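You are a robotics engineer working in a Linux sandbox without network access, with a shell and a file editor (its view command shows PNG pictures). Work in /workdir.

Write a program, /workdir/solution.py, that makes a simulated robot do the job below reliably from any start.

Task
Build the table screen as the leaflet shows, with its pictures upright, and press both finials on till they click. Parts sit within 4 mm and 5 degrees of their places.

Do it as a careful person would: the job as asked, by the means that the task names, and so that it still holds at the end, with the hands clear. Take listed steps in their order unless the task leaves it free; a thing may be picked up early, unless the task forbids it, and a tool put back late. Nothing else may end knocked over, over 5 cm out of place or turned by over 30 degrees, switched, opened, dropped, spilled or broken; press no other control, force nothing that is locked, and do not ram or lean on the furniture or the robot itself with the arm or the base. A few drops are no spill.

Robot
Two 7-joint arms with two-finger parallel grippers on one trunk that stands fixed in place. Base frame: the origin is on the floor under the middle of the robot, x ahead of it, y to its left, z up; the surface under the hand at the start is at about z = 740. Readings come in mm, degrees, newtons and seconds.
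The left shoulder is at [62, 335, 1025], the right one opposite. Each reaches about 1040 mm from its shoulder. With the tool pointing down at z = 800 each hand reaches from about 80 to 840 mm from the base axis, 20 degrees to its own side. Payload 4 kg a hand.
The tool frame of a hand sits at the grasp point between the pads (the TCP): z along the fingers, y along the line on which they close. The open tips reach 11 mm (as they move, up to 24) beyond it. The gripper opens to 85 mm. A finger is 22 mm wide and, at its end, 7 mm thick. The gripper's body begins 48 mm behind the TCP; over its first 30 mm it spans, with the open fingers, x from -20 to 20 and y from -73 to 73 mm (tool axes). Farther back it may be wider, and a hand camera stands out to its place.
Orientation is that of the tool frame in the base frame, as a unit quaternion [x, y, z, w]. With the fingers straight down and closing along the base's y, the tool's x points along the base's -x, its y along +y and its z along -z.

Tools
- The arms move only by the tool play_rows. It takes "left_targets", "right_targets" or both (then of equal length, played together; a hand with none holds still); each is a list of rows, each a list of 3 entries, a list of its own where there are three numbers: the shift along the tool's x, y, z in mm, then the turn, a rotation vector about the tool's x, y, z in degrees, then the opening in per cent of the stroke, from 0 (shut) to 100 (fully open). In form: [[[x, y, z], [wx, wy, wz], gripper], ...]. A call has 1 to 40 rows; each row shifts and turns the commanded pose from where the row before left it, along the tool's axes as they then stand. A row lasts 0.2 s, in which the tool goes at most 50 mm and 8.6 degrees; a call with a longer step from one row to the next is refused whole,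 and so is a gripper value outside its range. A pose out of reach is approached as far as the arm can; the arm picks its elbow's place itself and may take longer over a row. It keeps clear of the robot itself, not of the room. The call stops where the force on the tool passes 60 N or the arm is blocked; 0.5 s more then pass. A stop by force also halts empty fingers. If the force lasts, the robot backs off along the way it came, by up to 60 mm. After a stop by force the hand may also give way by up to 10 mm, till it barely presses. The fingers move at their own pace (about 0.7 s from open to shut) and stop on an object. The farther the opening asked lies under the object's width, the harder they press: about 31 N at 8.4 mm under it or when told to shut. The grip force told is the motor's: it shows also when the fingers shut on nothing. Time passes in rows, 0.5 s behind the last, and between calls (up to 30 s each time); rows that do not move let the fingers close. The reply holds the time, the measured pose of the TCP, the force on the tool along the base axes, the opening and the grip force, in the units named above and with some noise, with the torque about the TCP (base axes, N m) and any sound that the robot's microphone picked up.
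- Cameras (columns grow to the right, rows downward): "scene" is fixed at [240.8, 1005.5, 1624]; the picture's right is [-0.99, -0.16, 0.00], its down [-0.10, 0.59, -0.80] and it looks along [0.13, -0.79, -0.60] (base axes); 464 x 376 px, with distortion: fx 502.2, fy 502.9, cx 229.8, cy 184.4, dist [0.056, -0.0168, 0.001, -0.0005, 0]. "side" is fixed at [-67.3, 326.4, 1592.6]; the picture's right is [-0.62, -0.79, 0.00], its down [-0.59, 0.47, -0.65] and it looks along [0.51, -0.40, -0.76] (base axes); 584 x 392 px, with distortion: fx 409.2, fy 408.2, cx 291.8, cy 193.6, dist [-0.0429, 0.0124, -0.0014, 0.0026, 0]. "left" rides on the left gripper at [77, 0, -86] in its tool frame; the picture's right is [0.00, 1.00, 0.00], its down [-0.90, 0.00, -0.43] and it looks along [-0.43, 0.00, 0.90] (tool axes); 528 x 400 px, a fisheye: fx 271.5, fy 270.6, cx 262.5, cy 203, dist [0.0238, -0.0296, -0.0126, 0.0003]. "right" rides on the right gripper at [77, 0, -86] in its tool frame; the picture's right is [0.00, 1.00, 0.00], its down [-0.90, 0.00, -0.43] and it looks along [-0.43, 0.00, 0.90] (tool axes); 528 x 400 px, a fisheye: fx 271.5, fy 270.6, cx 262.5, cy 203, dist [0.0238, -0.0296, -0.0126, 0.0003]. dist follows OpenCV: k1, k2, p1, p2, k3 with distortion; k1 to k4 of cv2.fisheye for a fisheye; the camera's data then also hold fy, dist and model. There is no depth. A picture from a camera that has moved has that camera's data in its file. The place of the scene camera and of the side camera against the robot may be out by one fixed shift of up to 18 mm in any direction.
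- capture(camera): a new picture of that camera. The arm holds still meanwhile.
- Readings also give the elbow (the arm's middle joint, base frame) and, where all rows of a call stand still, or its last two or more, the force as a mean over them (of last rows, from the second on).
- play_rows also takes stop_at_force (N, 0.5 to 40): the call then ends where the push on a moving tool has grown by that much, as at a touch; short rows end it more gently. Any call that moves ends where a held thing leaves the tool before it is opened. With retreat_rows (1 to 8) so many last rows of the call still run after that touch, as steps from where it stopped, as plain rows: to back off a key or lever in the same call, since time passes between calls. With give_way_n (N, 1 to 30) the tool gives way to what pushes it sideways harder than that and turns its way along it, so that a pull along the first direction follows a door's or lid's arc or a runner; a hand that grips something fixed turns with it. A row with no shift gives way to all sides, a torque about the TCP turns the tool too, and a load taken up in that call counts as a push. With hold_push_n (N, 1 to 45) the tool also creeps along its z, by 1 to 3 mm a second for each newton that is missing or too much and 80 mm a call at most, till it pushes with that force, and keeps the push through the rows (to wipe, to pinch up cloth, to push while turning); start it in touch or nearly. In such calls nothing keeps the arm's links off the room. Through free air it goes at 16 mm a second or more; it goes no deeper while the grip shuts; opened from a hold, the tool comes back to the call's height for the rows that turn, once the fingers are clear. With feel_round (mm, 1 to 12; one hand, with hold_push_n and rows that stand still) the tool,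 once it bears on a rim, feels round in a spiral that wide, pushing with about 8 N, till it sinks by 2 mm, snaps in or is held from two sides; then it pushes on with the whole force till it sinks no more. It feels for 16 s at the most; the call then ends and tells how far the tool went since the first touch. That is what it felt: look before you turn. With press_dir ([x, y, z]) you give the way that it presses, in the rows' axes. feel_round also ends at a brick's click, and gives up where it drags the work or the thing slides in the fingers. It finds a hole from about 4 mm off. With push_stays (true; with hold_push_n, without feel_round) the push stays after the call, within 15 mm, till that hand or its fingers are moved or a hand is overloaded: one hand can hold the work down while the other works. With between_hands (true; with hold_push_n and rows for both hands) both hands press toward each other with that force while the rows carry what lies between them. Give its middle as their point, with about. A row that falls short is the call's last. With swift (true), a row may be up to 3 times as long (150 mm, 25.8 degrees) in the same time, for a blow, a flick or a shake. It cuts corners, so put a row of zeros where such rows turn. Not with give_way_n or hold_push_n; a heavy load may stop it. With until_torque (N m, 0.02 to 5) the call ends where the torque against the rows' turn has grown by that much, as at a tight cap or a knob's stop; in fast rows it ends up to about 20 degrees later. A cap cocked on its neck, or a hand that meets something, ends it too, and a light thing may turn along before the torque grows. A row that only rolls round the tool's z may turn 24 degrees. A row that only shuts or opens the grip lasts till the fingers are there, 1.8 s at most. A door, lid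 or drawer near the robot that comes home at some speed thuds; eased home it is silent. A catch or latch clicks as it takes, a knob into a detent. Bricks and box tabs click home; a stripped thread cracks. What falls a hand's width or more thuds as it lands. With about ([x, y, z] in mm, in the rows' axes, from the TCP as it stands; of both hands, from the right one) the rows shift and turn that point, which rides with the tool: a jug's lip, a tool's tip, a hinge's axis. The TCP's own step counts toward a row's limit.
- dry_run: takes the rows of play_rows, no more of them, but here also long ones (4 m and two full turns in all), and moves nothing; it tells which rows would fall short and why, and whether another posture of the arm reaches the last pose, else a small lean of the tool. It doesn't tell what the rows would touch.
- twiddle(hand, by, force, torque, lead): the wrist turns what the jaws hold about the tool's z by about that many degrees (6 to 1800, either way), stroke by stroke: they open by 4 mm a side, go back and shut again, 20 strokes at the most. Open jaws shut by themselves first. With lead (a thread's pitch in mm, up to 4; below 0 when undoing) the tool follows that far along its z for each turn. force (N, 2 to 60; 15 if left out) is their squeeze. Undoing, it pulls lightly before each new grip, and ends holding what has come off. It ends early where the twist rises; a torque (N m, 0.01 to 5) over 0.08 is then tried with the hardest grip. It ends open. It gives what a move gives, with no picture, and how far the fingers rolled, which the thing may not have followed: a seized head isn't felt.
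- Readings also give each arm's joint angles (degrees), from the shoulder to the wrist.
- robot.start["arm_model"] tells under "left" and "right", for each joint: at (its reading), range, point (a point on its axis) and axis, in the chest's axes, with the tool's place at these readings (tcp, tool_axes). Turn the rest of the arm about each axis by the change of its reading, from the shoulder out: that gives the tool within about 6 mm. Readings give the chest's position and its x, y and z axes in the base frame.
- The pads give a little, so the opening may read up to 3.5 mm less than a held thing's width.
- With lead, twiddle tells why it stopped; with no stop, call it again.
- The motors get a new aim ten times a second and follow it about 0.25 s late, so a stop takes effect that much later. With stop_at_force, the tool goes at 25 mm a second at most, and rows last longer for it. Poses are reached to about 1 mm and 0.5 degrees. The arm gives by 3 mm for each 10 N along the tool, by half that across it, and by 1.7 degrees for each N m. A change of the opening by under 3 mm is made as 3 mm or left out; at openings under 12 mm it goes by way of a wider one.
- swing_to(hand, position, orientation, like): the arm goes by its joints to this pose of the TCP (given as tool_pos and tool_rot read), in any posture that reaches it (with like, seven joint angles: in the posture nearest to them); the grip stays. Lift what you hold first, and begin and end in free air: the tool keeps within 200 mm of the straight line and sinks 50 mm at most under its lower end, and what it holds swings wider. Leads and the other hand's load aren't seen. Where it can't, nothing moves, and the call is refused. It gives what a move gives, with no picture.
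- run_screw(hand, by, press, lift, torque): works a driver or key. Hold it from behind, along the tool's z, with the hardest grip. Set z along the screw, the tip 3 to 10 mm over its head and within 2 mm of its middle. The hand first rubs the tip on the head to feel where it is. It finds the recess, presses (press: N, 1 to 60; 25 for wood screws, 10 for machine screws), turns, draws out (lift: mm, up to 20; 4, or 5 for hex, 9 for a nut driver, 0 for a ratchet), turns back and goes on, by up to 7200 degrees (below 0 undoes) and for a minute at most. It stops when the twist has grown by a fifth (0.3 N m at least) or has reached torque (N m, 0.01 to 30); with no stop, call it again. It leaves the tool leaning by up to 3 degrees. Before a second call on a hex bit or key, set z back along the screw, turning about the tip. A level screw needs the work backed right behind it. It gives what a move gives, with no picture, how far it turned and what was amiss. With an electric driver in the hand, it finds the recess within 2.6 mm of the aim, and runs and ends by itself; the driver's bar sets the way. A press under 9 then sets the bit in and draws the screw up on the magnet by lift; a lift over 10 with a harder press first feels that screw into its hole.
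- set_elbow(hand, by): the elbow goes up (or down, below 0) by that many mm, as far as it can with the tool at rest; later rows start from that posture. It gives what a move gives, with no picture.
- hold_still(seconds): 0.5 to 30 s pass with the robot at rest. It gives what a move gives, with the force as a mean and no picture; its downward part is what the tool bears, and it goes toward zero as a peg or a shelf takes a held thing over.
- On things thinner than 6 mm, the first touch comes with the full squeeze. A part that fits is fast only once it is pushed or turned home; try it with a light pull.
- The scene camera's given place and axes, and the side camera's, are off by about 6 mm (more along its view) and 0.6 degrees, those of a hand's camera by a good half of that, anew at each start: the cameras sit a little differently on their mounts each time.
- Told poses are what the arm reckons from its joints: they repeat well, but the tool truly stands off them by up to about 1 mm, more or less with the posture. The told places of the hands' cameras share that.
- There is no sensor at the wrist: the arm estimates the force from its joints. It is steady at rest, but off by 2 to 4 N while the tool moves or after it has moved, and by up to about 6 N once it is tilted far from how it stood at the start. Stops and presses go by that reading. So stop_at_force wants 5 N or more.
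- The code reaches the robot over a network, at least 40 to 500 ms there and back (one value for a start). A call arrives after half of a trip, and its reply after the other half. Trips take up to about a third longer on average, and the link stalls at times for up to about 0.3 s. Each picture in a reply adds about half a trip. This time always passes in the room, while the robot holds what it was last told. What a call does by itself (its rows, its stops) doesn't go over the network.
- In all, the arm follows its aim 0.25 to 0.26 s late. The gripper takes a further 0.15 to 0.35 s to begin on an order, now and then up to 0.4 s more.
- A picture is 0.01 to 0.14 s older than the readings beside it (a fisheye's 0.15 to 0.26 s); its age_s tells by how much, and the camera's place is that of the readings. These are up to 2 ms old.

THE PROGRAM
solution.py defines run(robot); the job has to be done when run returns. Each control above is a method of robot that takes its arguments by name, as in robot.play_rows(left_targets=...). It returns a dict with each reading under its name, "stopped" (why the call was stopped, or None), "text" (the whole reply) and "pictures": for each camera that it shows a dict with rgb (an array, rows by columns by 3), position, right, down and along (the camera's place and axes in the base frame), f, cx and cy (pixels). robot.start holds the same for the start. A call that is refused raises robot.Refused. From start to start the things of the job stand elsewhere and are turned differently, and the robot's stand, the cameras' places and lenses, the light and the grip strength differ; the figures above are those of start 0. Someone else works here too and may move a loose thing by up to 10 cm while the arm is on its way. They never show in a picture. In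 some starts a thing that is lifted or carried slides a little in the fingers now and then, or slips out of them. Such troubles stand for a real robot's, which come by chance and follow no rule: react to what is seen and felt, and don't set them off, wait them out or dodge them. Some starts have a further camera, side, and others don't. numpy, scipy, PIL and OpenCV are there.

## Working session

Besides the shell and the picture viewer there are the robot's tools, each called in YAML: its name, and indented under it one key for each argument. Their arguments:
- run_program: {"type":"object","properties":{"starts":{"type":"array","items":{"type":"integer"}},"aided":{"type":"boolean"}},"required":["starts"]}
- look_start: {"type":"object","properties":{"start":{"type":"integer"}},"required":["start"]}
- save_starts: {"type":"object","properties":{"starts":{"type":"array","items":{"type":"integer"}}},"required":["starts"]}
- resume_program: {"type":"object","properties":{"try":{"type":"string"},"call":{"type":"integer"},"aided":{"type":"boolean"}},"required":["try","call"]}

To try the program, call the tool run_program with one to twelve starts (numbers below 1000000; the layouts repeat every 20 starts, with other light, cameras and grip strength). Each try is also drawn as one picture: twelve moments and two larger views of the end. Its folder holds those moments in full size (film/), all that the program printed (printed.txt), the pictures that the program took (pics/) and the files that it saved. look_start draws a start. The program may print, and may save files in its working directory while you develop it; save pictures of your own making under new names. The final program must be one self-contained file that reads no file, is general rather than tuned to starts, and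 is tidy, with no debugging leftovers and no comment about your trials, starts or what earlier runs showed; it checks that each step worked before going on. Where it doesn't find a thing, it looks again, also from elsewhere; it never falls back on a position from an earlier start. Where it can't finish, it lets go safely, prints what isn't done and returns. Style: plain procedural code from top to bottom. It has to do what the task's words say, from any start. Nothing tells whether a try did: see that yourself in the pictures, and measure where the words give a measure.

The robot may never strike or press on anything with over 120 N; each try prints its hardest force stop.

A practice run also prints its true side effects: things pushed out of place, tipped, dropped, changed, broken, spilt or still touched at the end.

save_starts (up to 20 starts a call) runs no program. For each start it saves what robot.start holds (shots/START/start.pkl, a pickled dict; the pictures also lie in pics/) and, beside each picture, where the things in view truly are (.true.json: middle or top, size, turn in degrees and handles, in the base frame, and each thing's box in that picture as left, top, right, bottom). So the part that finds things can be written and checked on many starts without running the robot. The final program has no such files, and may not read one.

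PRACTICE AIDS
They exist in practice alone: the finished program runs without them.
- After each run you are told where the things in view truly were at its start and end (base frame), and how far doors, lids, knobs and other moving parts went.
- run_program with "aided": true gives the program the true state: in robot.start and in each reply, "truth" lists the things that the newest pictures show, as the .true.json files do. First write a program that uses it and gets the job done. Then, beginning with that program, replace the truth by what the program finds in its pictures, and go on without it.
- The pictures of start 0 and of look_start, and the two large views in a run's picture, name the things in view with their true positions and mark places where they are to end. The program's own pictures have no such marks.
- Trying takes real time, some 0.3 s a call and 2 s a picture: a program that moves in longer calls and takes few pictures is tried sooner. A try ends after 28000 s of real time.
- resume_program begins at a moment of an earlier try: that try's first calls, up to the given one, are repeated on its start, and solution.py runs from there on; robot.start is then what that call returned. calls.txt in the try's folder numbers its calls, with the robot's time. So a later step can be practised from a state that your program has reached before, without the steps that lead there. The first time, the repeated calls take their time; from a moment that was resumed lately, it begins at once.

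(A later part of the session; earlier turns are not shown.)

View /workdir/v/a.png

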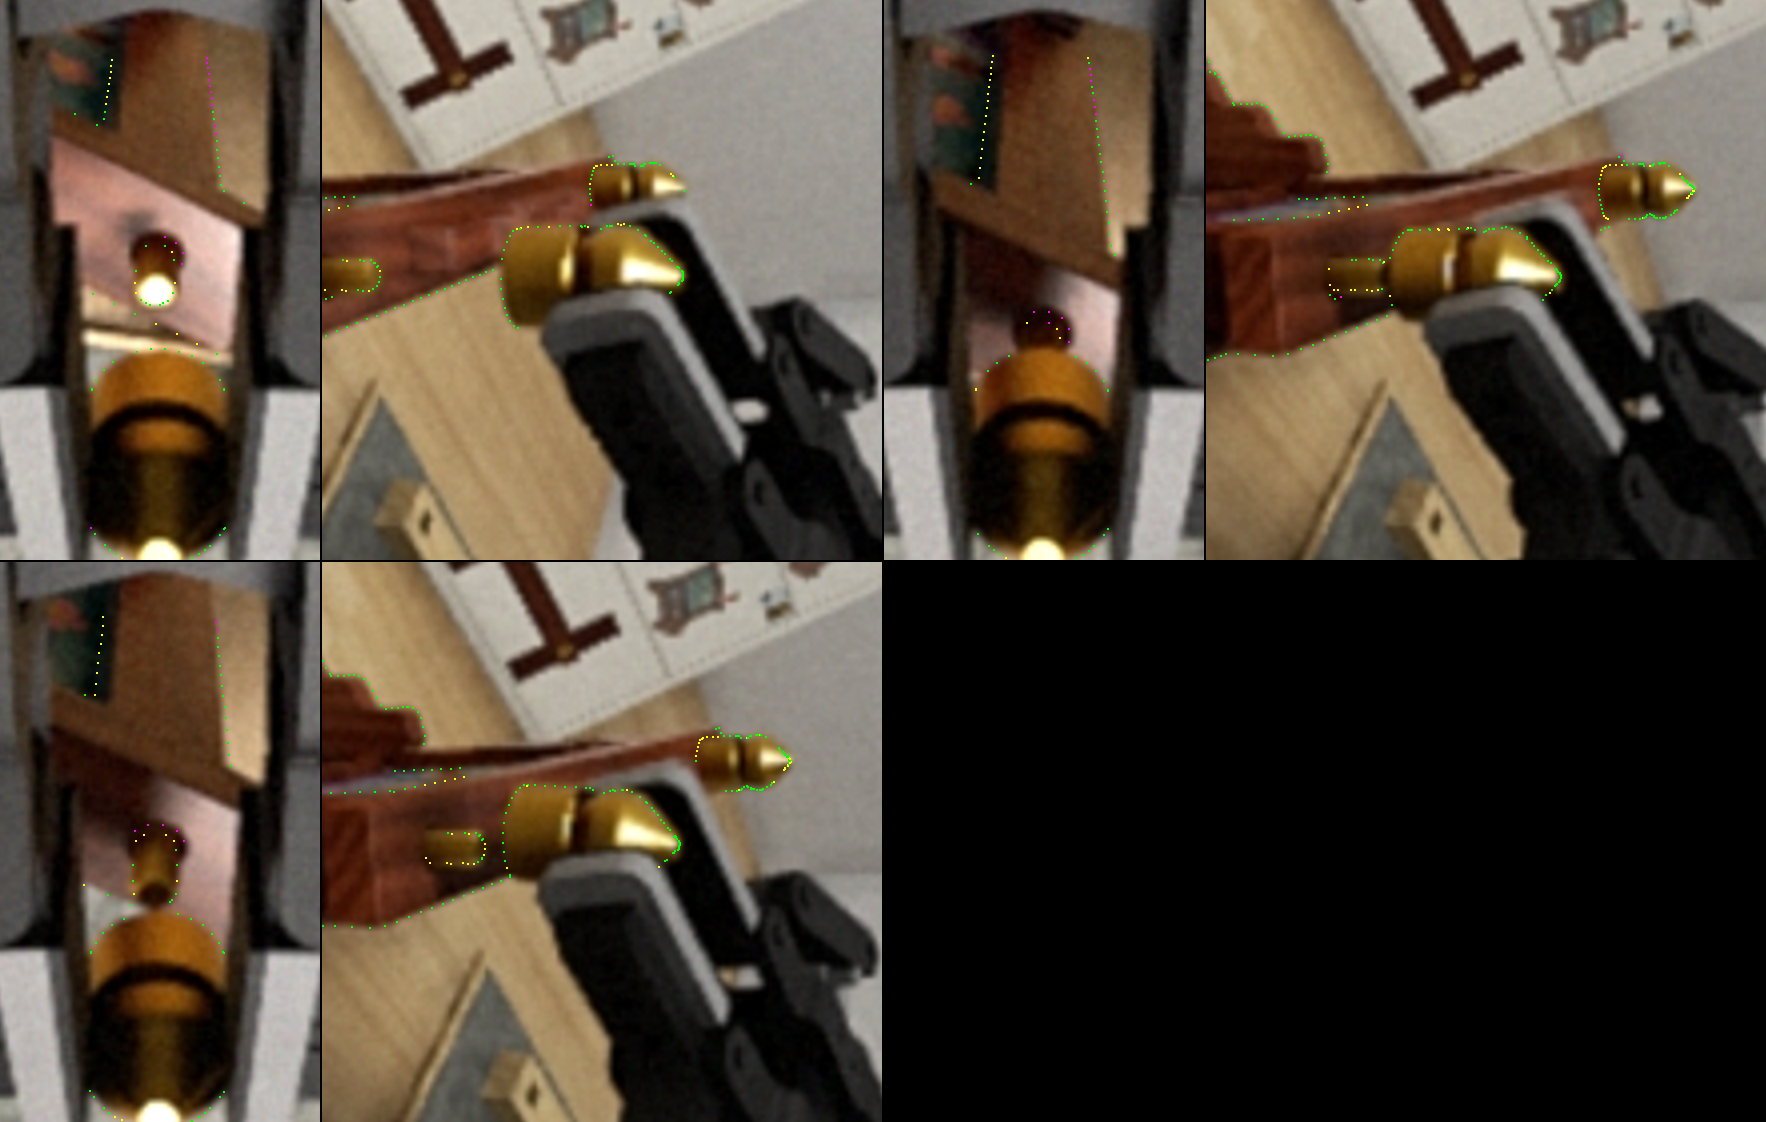

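```bash
cd /workdir && wc -l src/* && cat src/a_shapes.py src/b_vision.py
```

```text
  281 src/a_shapes.py
  171 src/b_vision.py
  388 src/c_motion.py
  322 src/d_finding.py
  253 src/e_grasping.py
  425 src/f_building.py
 1840 total
"""Builds the table screen: base, braces, posts, narrow panel, middle rail, plum panel, top rail, finials.

Everything is found by fitting solid models to the hand cameras' pictures. One hand carries a part while
the other watches it from the side. Lengths are in mm, angles in degrees, poses are 4 x 4 matrices.
"""
from functools import lru_cache
from itertools import islice, product

import cv2
import numpy as np
from scipy.ndimage import distance_transform_edt
from scipy.spatial import ConvexHull
from scipy.spatial.transform import Rotation

TABLE = 740.0
BOARD = 9.0
HANDS = ("left", "right")
OTHER = {"left": "right", "right": "left"}
SIDE = {"left": 1, "right": -1}
UP = np.array([0.0, 0.0, 1.0])


# ---------------------------------------------------------------- poses

def shift(x=0.0, y=0.0, z=0.0):
    pose = np.eye(4)
    pose[:3, 3] = x, y, z
    return pose


def nudge(step):
    """The pose of a shift (first three numbers) and a rotation vector (last three)."""
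    pose = shift(*step[:3])
    pose[:3, :3] = cv2.Rodrigues(np.radians(np.asarray(step[3:], float)))[0]
    return pose


def turn(x=0.0, y=0.0, z=0.0):
    return nudge([0, 0, 0, x, y, z])


def inverse(pose):
    return np.linalg.inv(pose)


def carry(pose, points):
    return points @ pose[:3, :3].T + pose[:3, 3]


def frame(origin, along, towards):
    """The pose whose z runs along a direction and whose y points as nearly as it can towards another."""
    pose, z = shift(*origin), unit(np.asarray(along, float))
    x = unit(np.cross(towards, z))
    pose[:3, :3] = np.array([x, np.cross(z, x), z]).T
    return pose


def step_between(first, second):
    """Shift and rotation vector from one pose to another, in the first one's axes."""
    change = inverse(first) @ second
    return np.r_[change[:3, 3], Rotation.from_matrix(change[:3, :3]).as_rotvec(degrees=True)]


def gap(first, second):
    """Distance and angle between two poses."""
    step = step_between(first, second)
    return np.linalg.norm(step[:3]), np.linalg.norm(step[3:])


def heading(vector):
    return np.degrees(np.arctan2(vector[1], vector[0]))


def unit(vectors):
    return vectors / (np.linalg.norm(vectors, axis=-1, keepdims=True) + 1e-12)


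# ---------------------------------------------------------------- shapes

NOTHING, WOOD, PALE, BRASS, DARK, FELT, ENAMEL, PAPER, ROBOT = range(9)


def solid(corners, stuff):
    """A convex solid with its face planes and its edges."""
    corners = np.array(corners, float)
    hull = ConvexHull(corners)
    edges = set()
    for face, neighbours in enumerate(hull.neighbors):
        for across, neighbour in enumerate(neighbours):
            if hull.equations[face, :3] @ hull.equations[neighbour, :3] < 0.999:
                edges.add(tuple(sorted(np.delete(hull.simplices[face], across))))
    planes = np.unique(hull.equations.round(5), axis=0)
    return {"corners": corners, "planes": planes, "edges": sorted(edges), "stuff": stuff}


def box(xs, ys, zs, stuff):
    return solid([(x, y, z) for x in xs for y in ys for z in zs], stuff)


def about(middle, half):
    return middle - half, middle + half


def slab(outline, half, stuff):
    return solid([(x, y, z) for x, z in outline for y in (-half, half)], stuff)


def lathed(profile, stuff, x=0.0, sides=16):
    angles = np.arange(sides) * 2 * np.pi / sides
    return solid([(x + r * np.cos(a), r * np.sin(a), z) for r, z in profile for a in angles], stuff)


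def shape(solids, spacing=4.0, shows=lambda x, y, z: True):
    """A union of solids, with points along their edges, as far as these show well."""
    points, tangents = [], []
    for one in solids:
        for first, second in one["edges"]:
            start, run = one["corners"][first], one["corners"][second] - one["corners"][first]
            count = max(1, round(np.linalg.norm(run) / spacing))
            along = [point for point in start + np.outer(np.arange(0.5, count) / count, run) if shows(*point)]
            points += along
            tangents += [unit(run)] * len(along)
    corners = np.vstack([one["corners"] for one in solids])
    middle = (corners.min(0) + corners.max(0)) / 2
    return {"solids": solids, "points": np.array(points), "tangents": np.array(tangents), "corners": corners,
            "middle": middle, "half": corners.max(0) - middle, "radius": np.linalg.norm(corners - middle, axis=1).max()}


def mirrored(outline):
    return outline + [(-x, z) for x, z in outline]


def panel(height):
    return shape([box((-76, 76), (-3, 3), (0, height), BRASS),
                  box((-71.7, 71.7), (-3.05, 3.05), (3, height - 0.6), ENAMEL)])


def board(fittings):
    return shape([box((-120, 120), (-120, 120), (0, BOARD - 0.1), PALE),
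                  box((-115, 115), (-115, 115), (1, BOARD), FELT)] + fittings, 10.0)


SIDES = (-1, 1)
SHAPES = {
    "base": shape(
        [box((-65, 65), (-15, 15), (8, 32.8), WOOD)]
        + [box(about(80 * s, 16), (-62, 62), (0, 33), WOOD) for s in SIDES]
        + [box(about(80 * s, 6.3), (-6.3, 6.3), (32, 33.05), DARK) for s in SIDES]
        + [box(about(80 * s, 3.25), about(28.5 * t, 8.3), (32, 33.05), DARK) for s in SIDES for t in SIDES]),
    "brace": shape([
        slab([(-18, 0), (26, 0), (27, 8), (25.5, 13), (12, 20.5), (-18, 20.5)], 5, WOOD),
        slab([(-18, 20), (12.3, 20), (12, 33), (9.5, 37.5), (-2, 44), (-18, 44)], 5, WOOD),
        slab([(-18, 43), (-2, 43), (-2, 57), (-5, 61), (-15, 63), (-18, 60.5)], 5, WOOD),
        box((-8, 8), (-3, 3), (-13.7, 1), PALE)], 3.0),
    "post": shape([
        box((-10, 3), (-10, 10), (0, 160), WOOD), box((2, 10), (-10, -3.5), (0, 160), WOOD),
        box((2, 10), (3.5, 10), (0, 160), WOOD), box((-6, 6), (-6, 6), (-19.7, 0), PALE),
        lathed([(3, 159), (3, 181.5), (2.2, 182.5)], BRASS, -3, 12)]),
    "narrow panel": panel(40),
    "middle rail": shape([box((-68, 68), (-8, 8), (0.2, 13.8), WOOD), box((-76, 76), (-2.8, 2.8), (0.3, 13.7), PALE)]),
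    "plum panel": panel(104),
    "top rail": shape(
        [box((-103, 103), (-11, 11), (0, 12), WOOD), slab(mirrored([(49, 11), (45, 21)]), 5, WOOD),
         slab(mirrored([(29.5, 20.5), (19, 30)]), 5, WOOD), slab(mirrored([(10, 29.5), (1, 36)]), 5, WOOD)]
        + [lathed([(4.2, -0.05), (4.2, 12.05)], DARK, 83 * s, 12) for s in SIDES]),
    "finial": shape([lathed([(9, 0), (9, 12)], BRASS), lathed([(3.5, -0.05), (3.5, 1)], DARK),
                     lathed([(6.3, 12), (8.9, 16.5), (9.1, 19), (7.6, 22), (0.8, 29)], BRASS)], 2.0),
    "post board": board([box((-41, -5), (-108, 108), (5, 25), PALE), box((53, 86), (-70, 70), (5, 30), PALE)]),
    "panel board": board([box(about(x, 13.5), about(50 * s, 8), (5, 23), PALE) for x in (25, 95) for s in SIDES]),
    "leaflet": shape([slab([(-96.5, 0), (36, 265), (38, 264), (-94.5, 0)], 210, PAPER),
                      slab([(-90, 0), (20, 215), (96.5, 0)], 130, NOTHING)], 12.0),
    "table": shape([box((200, 1150), (-800, 900), (-30, 0), PALE)], 2000.0),
    "wall": shape([box((-300, 1150), (-30, 0), (0, 900), NOTHING)], 2000.0),
    "upper arm": shape([lathed([(60, 0), (80, 330), (80, 440), (45, 480)], ROBOT, sides=8)], 40.0),
    "forearm": shape([lathed([(60, 0), (52, 330)], ROBOT, sides=8)], 25.0),
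    "mast": shape([box((-70, 0), (-35, 35), (0, 900), ROBOT)], 40.0),
    "unseen things": shape([box((250, 900), (-700, 700), (0, 240), NOTHING)], 2000.0),
}

# Where the parts belong on the base, in the order of the leaflet, and where they wait on the boards.
SEATS = ([("brace", shift(80 * s, 28.5 * t, 33) @ turn(z=90 * t)) for s in SIDES for t in SIDES]
         + [("post", shift(80 * s, 0, 33) @ turn(z=90 + 90 * s)) for s in SIDES]
         + [("narrow panel", shift(z=33)), ("middle rail", shift(z=73)), ("plum panel", shift(z=87)),
            ("top rail", shift(z=193))] + [("finial", shift(83 * s, 0, 205)) for s in SIDES])
RACKS = {"post board": [("brace", shift(-23.3, y, 25)) for y in (93, 31, -31, -93)]
         + [("post", shift(69.5, y, 30) @ turn(z=180)) for y in (50, -50)],
         "panel board": [("narrow panel", shift(25, 0, 9) @ turn(z=90)), ("plum panel", shift(95, 0, 9) @ turn(z=90))]}

# How each kind of thing may lie about, and the turns that leave it looking the same.
RESTS = {"brace": [turn(x=90), turn(x=-90)], "post": [turn(y=90) @ turn(z=a) for a in (0, 90, 180, 270)],
         "narrow panel": [turn(x=90)], "plum panel": [turn(x=90)], "middle rail": [turn(), turn(x=90)],
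         "top rail": [turn(), turn(x=97)], "finial": [turn(y=89), turn()]}
HALF_TURNS = [turn(), turn(z=180)]
ALIKE = {"base": HALF_TURNS, "narrow panel": HALF_TURNS, "plum panel": HALF_TURNS, "top rail": HALF_TURNS,
         "middle rail": HALF_TURNS + [shift(z=14) @ turn(x=180), shift(z=14) @ turn(y=180)],
         "finial": [turn(z=a) for a in range(0, 360, 15)]}


def tip_reach(width):
    """How far the fingertips stand beyond the TCP at this opening."""
    return np.sqrt(57.15 ** 2 - (width / 2 - 5) ** 2) - 32.6


@lru_cache(maxsize=None)
def hand_shape(width):
    """The gripper at this opening, with its camera and the wrist, in the tool frame. The pads come first."""
    half, tip = width / 2, tip_reach(width)
    pads = [box((-11, 11), (s * half, s * (half + 6.5)), (tip - 37.5, tip), ROBOT) for s in SIDES]
    backs = [box((-8, 8), (s * (half + 6), s * (half + 13.5)), (tip - 42, tip - 6), ROBOT) for s in SIDES]
    links = [solid([(x * t, y * s, z) for t in SIDES for x, y, z in
                    [(14, half + 0.5, tip - 39), (14, half + 14, tip - 38), (15, half + 32, tip - 46),
                     (19, half + 33, tip - 58), (15, 67, tip - 88), (15, 62, -97), (20, 6, -83)]], ROBOT)
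             for s in SIDES]
    body = [box((-20, 20), (-36, 36), (-103, -54), ROBOT), box((-55, -30), (-12, 12), (-123, -83), ROBOT),
            lathed([(38, -101), (38, -200), (48, -290), (48, -355)], ROBOT, sides=12),
            box((30, 80), (-47, 47), (-176, -138), ROBOT)]
    camera = slab([(89, -83), (99, -107), (76, -118), (36, -127), (36, -116), (65, -94)], 14, ROBOT)
    return shape(pads + backs + links + body + [camera], 6.0)


@lru_cache(maxsize=None)
def fingertip_shape(width):
    """The pads, with those edges alone that the hand's camera sees against the room."""
    half, tip = width / 2, tip_reach(width)
    rounded = mirrored([(11, tip - 37), (11, tip - 5), (10.3, tip - 2.5), (8.5, tip - 0.7), (6, tip)])
    return shape([solid([(x, s * y, z) for y in (half, half + 6.5) for x, z in rounded], ROBOT) for s in SIDES], 1.5,
                 lambda x, y, z: z > tip - 10 or (x < -10 and abs(y) < half + 1))


def thing(kind, pose):
    return {"kind": kind, "shape": SHAPES[kind], "pose": pose}


def middle_of(item):
    return carry(item["pose"], item["shape"]["middle"])


def among(item, items):
    return any(item is one for one in items)


def likest(item, pose):
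    """Of the poses in which the item would look as it does, the one nearest to the given pose."""
    return min((item["pose"] @ same for same in ALIKE.get(item["kind"], [turn()])), key=lambda one: gap(one, pose)[1])


def distance_to(item, points, limit=60.0):
    """The least distance of some points from an item, up to a limit; below zero inside, too small if anything."""
    form = item["shape"]
    local = (np.atleast_2d(points) - item["pose"][:3, 3]) @ item["pose"][:3, :3]
    outside = np.max([abs(local[:, i] - form["middle"][i]) - form["half"][i] for i in range(3)], axis=0)
    near = np.flatnonzero(outside < limit)
    for one in form["solids"] if len(near) else []:
        heights = (one["planes"][:, :3] @ local[near].T + one["planes"][:, 3:]).max(0)
        limit = min(limit, np.maximum(heights, outside[near]).min())
    return limit


def distance_between(first, second, limit=60.0):
    for one, other in ((first, second), (second, first)):
        limit = distance_to(one, carry(other["pose"], other["shape"]["points"]), limit)
    return limit


def cast(origin, rays, items):
    """For each ray: the distance to the first item hit, its stuff there and its number in the list."""
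    distance = np.full(len(rays), 1e9)
    stuff, owner = np.full(len(rays), NOTHING), np.full(len(rays), -1)
    for number, item in enumerate(items):
        start, ways = carry(inverse(item["pose"]), origin), rays @ item["pose"][:3, :3]
        towards = item["shape"]["middle"] - start
        near = np.flatnonzero(towards @ towards - (ways @ towards) ** 2 < item["shape"]["radius"] ** 2)
        for one in item["shape"]["solids"] if len(near) else []:
            slope = one["planes"][:, :3] @ ways[near].T + 1e-12
            crossing = -(one["planes"][:, :3] @ start + one["planes"][:, 3])[:, None] / slope
            enter = np.where(slope < 0, crossing, -1e9).max(0)
            leave = np.where(slope > 0, crossing, 1e9).min(0)
            hit = (enter < leave) & (enter > 25) & (enter < distance[near])
            distance[near[hit]], stuff[near[hit]], owner[near[hit]] = enter[hit], one["stuff"], number
    return distance, stuff, owner


# ---------------------------------------------------------------- pictures

# Usual brightness, redness and yellowness of each stuff, in units of how much these vary.
LOOKS = np.array([[0, 0, 0], [-2.2, 4.5, 0], [0, 0, 0], [-0.8, -2.0, 4.0], [-5.5, 1.0, -1.5], [-1.7, 0, -1.8],
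                  [-2.2, -3.5, -2.5], [0.3, 0, -1.8], [-4.5, 0, -2.0]])


BEHIND = 2
def make_view(picture, hand, tool, width):
    axes = Rotation.from_matrix(np.array([picture["right"], picture["down"], picture["along"]]).T)
    told = shift(*picture["position"])
    told[:3, :3] = axes.as_matrix()
    rgb = np.asarray(picture["rgb"], np.float32)
    red, green, blue = np.log(cv2.GaussianBlur(rgb, (0, 0), 0.8) + 10).transpose(2, 0, 1)
    looks = np.dstack([(red + green + blue) / 3 / 0.4, (red - green - 0.6 * (green - blue)) / 0.1,
                       (green - blue) / 0.13])
    return {"hand": hand, "told": told, "pose": told, "rgb": rgb, "light": 255 * (rgb / 255) ** 2.2, "looks": looks, "width": width,
            "gripper": {"kind": "hand", "shape": hand_shape(round(width)), "pose": tool},
            "focus": np.array([picture["f"], picture["fy"]]), "centre": np.array([picture["cx"], picture["cy"]]),
            "lens": np.array(picture["dist"])}


def to_pixels(view, points):
    """Pixels of points given in the camera's own axes."""
    across = np.hypot(points[..., 0], points[..., 1]) + 1e-9
    angle = np.minimum(np.arctan2(across, points[..., 2]), 1.25)
    bent = angle * np.polyval(np.r_[view["lens"][::-1], 1.0], angle ** 2)
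    return points[..., :2] * (bent / across)[..., None] * view["focus"] + view["centre"]


def to_rays(view, pixels):
    angles = np.linspace(0, 1.25, 50)
    flat = (pixels - view["centre"]) / view["focus"]
    bent = angles * np.polyval(np.r_[view["lens"][::-1], 1.0], angles ** 2)
    angle = np.interp(np.linalg.norm(flat, axis=1), bent, angles)
    return np.c_[unit(flat) * np.sin(angle)[:, None], np.cos(angle)] @ view["pose"][:3, :3].T


def project(view, points):
    return to_pixels(view, carry(inverse(view["pose"]), points))


def in_picture(view, pixels):
    size = np.array(view["rgb"].shape[1::-1])
    return ((pixels > 4) & (pixels < size - 5)).all(-1) & (
        np.linalg.norm((pixels - view["centre"]) / view["focus"], axis=-1) < 0.93)


def sample(image, pixels):
    pixels = pixels.astype(np.float32)
    return cv2.remap(image, pixels[..., 0], pixels[..., 1], cv2.INTER_CUBIC, borderMode=cv2.BORDER_REPLICATE)


def outline(view, item, others):
    """The item's edge points that should show in this view, and the change of looks across each."""
    form, eye = item["shape"], view["pose"][:3, 3]
    points = carry(item["pose"], form["points"])
    rays, far = unit(points - eye), np.linalg.norm(points - eye, axis=1)
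    sideways = np.cross(rays, form["tangents"] @ item["pose"][:3, :3].T)
    chosen = np.flatnonzero((np.linalg.norm(sideways, axis=1) > 0.25) & in_picture(view, project(view, points)))
    rays, far, sideways = rays[chosen], far[chosen], unit(sideways[chosen])
    items = [item] + [one for one in others + [view["gripper"]] if one is not item and "view" not in item]
    offsets = np.array([-2.0, -0.25, 0.25, 2.0])[:, None, None] / view["focus"][0]
    distance, stuff, owner = (a.reshape(4, -1) for a in cast(eye, unit(rays + offsets * sideways).reshape(-1, 3), items))
    good = ((owner[1:3] == 0) & (abs(distance[1:3] - far) < 4)).any(0) & (distance[1:3] > far - 4).all(0)
    blurred = (stuff == ROBOT) & (owner != 0) & ((distance < far + BEHIND) | (stuff != BRASS).all(0))
    good &= (stuff[0] == stuff[1]) & (stuff[2] == stuff[3]) & ~blurred.any(0)
    change = LOOKS[stuff[2]] - LOOKS[stuff[1]]
    good &= np.linalg.norm(change, axis=1) > 1
    chosen = chosen[good]
    return {"points": form["points"][chosen], "sideways": sideways[good] @ item["pose"][:3, :3],
            "change": unit(change[good])}


def find_edges(view, edges, seen_as, reach):
    """Looks across each edge point for the expected change. Gives pixels, normals and which were found."""
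    points = carry(seen_as, edges["points"])
    pixels = to_pixels(view, points)
    normals = unit(to_pixels(view, points + 0.2 * edges["sideways"] @ seen_as[:3, :3].T) - pixels)
    tangents = normals[:, ::-1] * [1, -1]
    steps = np.arange(-reach - 4, reach + 4.01, 0.5)
    lines = pixels[:, None] + steps[None, :, None] * normals[:, None]
    looks, rgb = (sum(sample(image, lines + side * tangents[:, None]) for side in (-1, 0, 1)) / 3
                  for image in (view["looks"], view["light"]))
    level = np.einsum("nsc,nc->ns", looks, edges["change"])
    rise = level[:, 10:-6] - level[:, 6:-10]
    best = (np.minimum(rise, 2.5 + 0.15 * rise) * (1 - 0.35 * (steps[8:-8] / (reach + 1)) ** 2)).argmax(1)
    rows = np.arange(len(best))
    found = rise[rows, best] > 0.55
    best = best + 8
    contrast = unit(rgb[rows, best + 4] - rgb[rows, best - 4])
    level = np.einsum("nsc,nc->ns", rgb, contrast)
    window = best[:, None] + np.arange(-4, 5)
    slope = level[rows[:, None], window + 2] - level[rows[:, None], window - 2]
    peak = slope[:, 1:-1].argmax(1) + 1
    before, top, after = (slope[rows, peak + k] for k in (-1, 0, 1))
    fraction = np.clip(0.5 * (after - before) / np.maximum(2 * top - before - after, 1e-3), -0.5, 0.5)
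    offset = steps[best] + 0.5 * (peak - 4 + fraction)
    return pixels + offset[:, None] * normals, normals, found, offset


def adjust(pairs, seen_as, spread, reaches, start=None):
    """Finds the numbers for which the edges of all (view, outline) pairs meet those in the pictures.

    seen_as(numbers) gives each pair's pose in its camera; spread tells how far each number may be from zero.
    Also gives, for each pair, how many edge points are met and how many there are."""
    numbers = np.zeros(len(spread)) if start is None else start.copy()
    used = [i for i, (_, edges) in enumerate(pairs) if len(edges["points"])]
    for reach in reaches:
        poses = np.array(seen_as(numbers))
        slopes = np.array([np.array(seen_as(numbers + 1e-3 * e)) - poses for e in np.eye(len(spread))]) / 1e-3
        matrix, errors = [np.zeros((0, len(spread)))], [np.zeros(0)]
        for i in used:
            view, edges = pairs[i]
            _, normals, found, offset = find_edges(view, edges, poses[i], reach)
            points = carry(poses[i], edges["points"])
            pixels = to_pixels(view, points)
            pull = np.stack([((to_pixels(view, points + 0.01 * e) - pixels) * normals).sum(1) / 0.01
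                             for e in np.eye(3)], axis=1)
            lever = pull[:, :, None] * np.c_[edges["points"], np.ones(len(points))][:, None, :]
            matrix.append((lever.reshape(-1, 12) @ slopes[:, i, :3].reshape(-1, 12).T)[found])
            errors.append(offset[found])
        matrix, errors = np.vstack(matrix), np.concatenate(errors)
        change = np.zeros(len(spread))
        for scale in np.maximum(reach * np.array([0.8, 0.5, 0.3, 0.25]), 0.5):
            weights = 1 / (1 + ((errors - matrix @ change) / scale) ** 2) / max(1.0, scale) ** 2
            change = np.linalg.solve((matrix.T * weights) @ matrix + np.diag(1 / spread ** 2),
                                     (matrix.T * weights) @ errors - numbers / spread ** 2)
        numbers = numbers + change
    poses, tally = seen_as(numbers), np.zeros((len(pairs), 2))
    for i in used:
        _, _, found, offset = find_edges(*pairs[i], poses[i], 2)
        tally[i] = (found * np.clip(2 - abs(offset) / 0.7, 0, 1)).sum(), len(found)
    return numbers, tally


def fit(views, items, others, freedoms, rounds=((9, 6, 4), (3, 2, 2))):
    """Moves items and cameras till the items' edges meet the pictures; gives the share met for each item.

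    A freedom is (members, pivot, spread): the members move together about the pivot's axes, or each about
    its own if there is none. An item with a view of its own is looked for in that view alone."""
    members = views + items
    first = [member["pose"] for member in members]
    moves = [[k for k, freedom in enumerate(freedoms) if among(member, freedom[0])] for member in members]
    pivots = [None if pivot is None else (pivot, inverse(pivot)) for _, pivot, _ in freedoms]
    spread = np.maximum(np.concatenate([freedom[2] for freedom in freedoms]), 1e-3)
    links = [(v, len(views) + i) for v, view in enumerate(views) for i, item in enumerate(items)
             if item.get("view", view) is view]

    def poses_for(numbers):
        steps, poses = [nudge(step) for step in numbers.reshape(-1, 6)], []
        for pose, chosen in zip(first, moves):
            for k in chosen:
                pose = pose @ steps[k] if pivots[k] is None else pivots[k][0] @ steps[k] @ pivots[k][1] @ pose
            poses.append(pose)
        return np.array(poses)

    def seen_as(numbers):
        poses = poses_for(numbers)
        return inverse(poses[[v for v, _ in links]]) @ poses[[i for _, i in links]]

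    numbers, present = None, [item for item in items if "view" not in item]
    present += [other for other in others if not among(other, items)]
    for reaches in rounds:
        pairs = [(members[v], outline(members[v], members[i], present)) for v, i in links]
        numbers, tally = adjust(pairs, seen_as, spread, reaches, numbers)
        for member, pose in zip(members, poses_for(numbers)):
            member["pose"] = pose
    owners = np.array([i for _, i in links]) - len(views)
    return [tally[owners == i, 0].sum() / (tally[owners == i, 1].sum() + 8) for i in range(len(items))]
```

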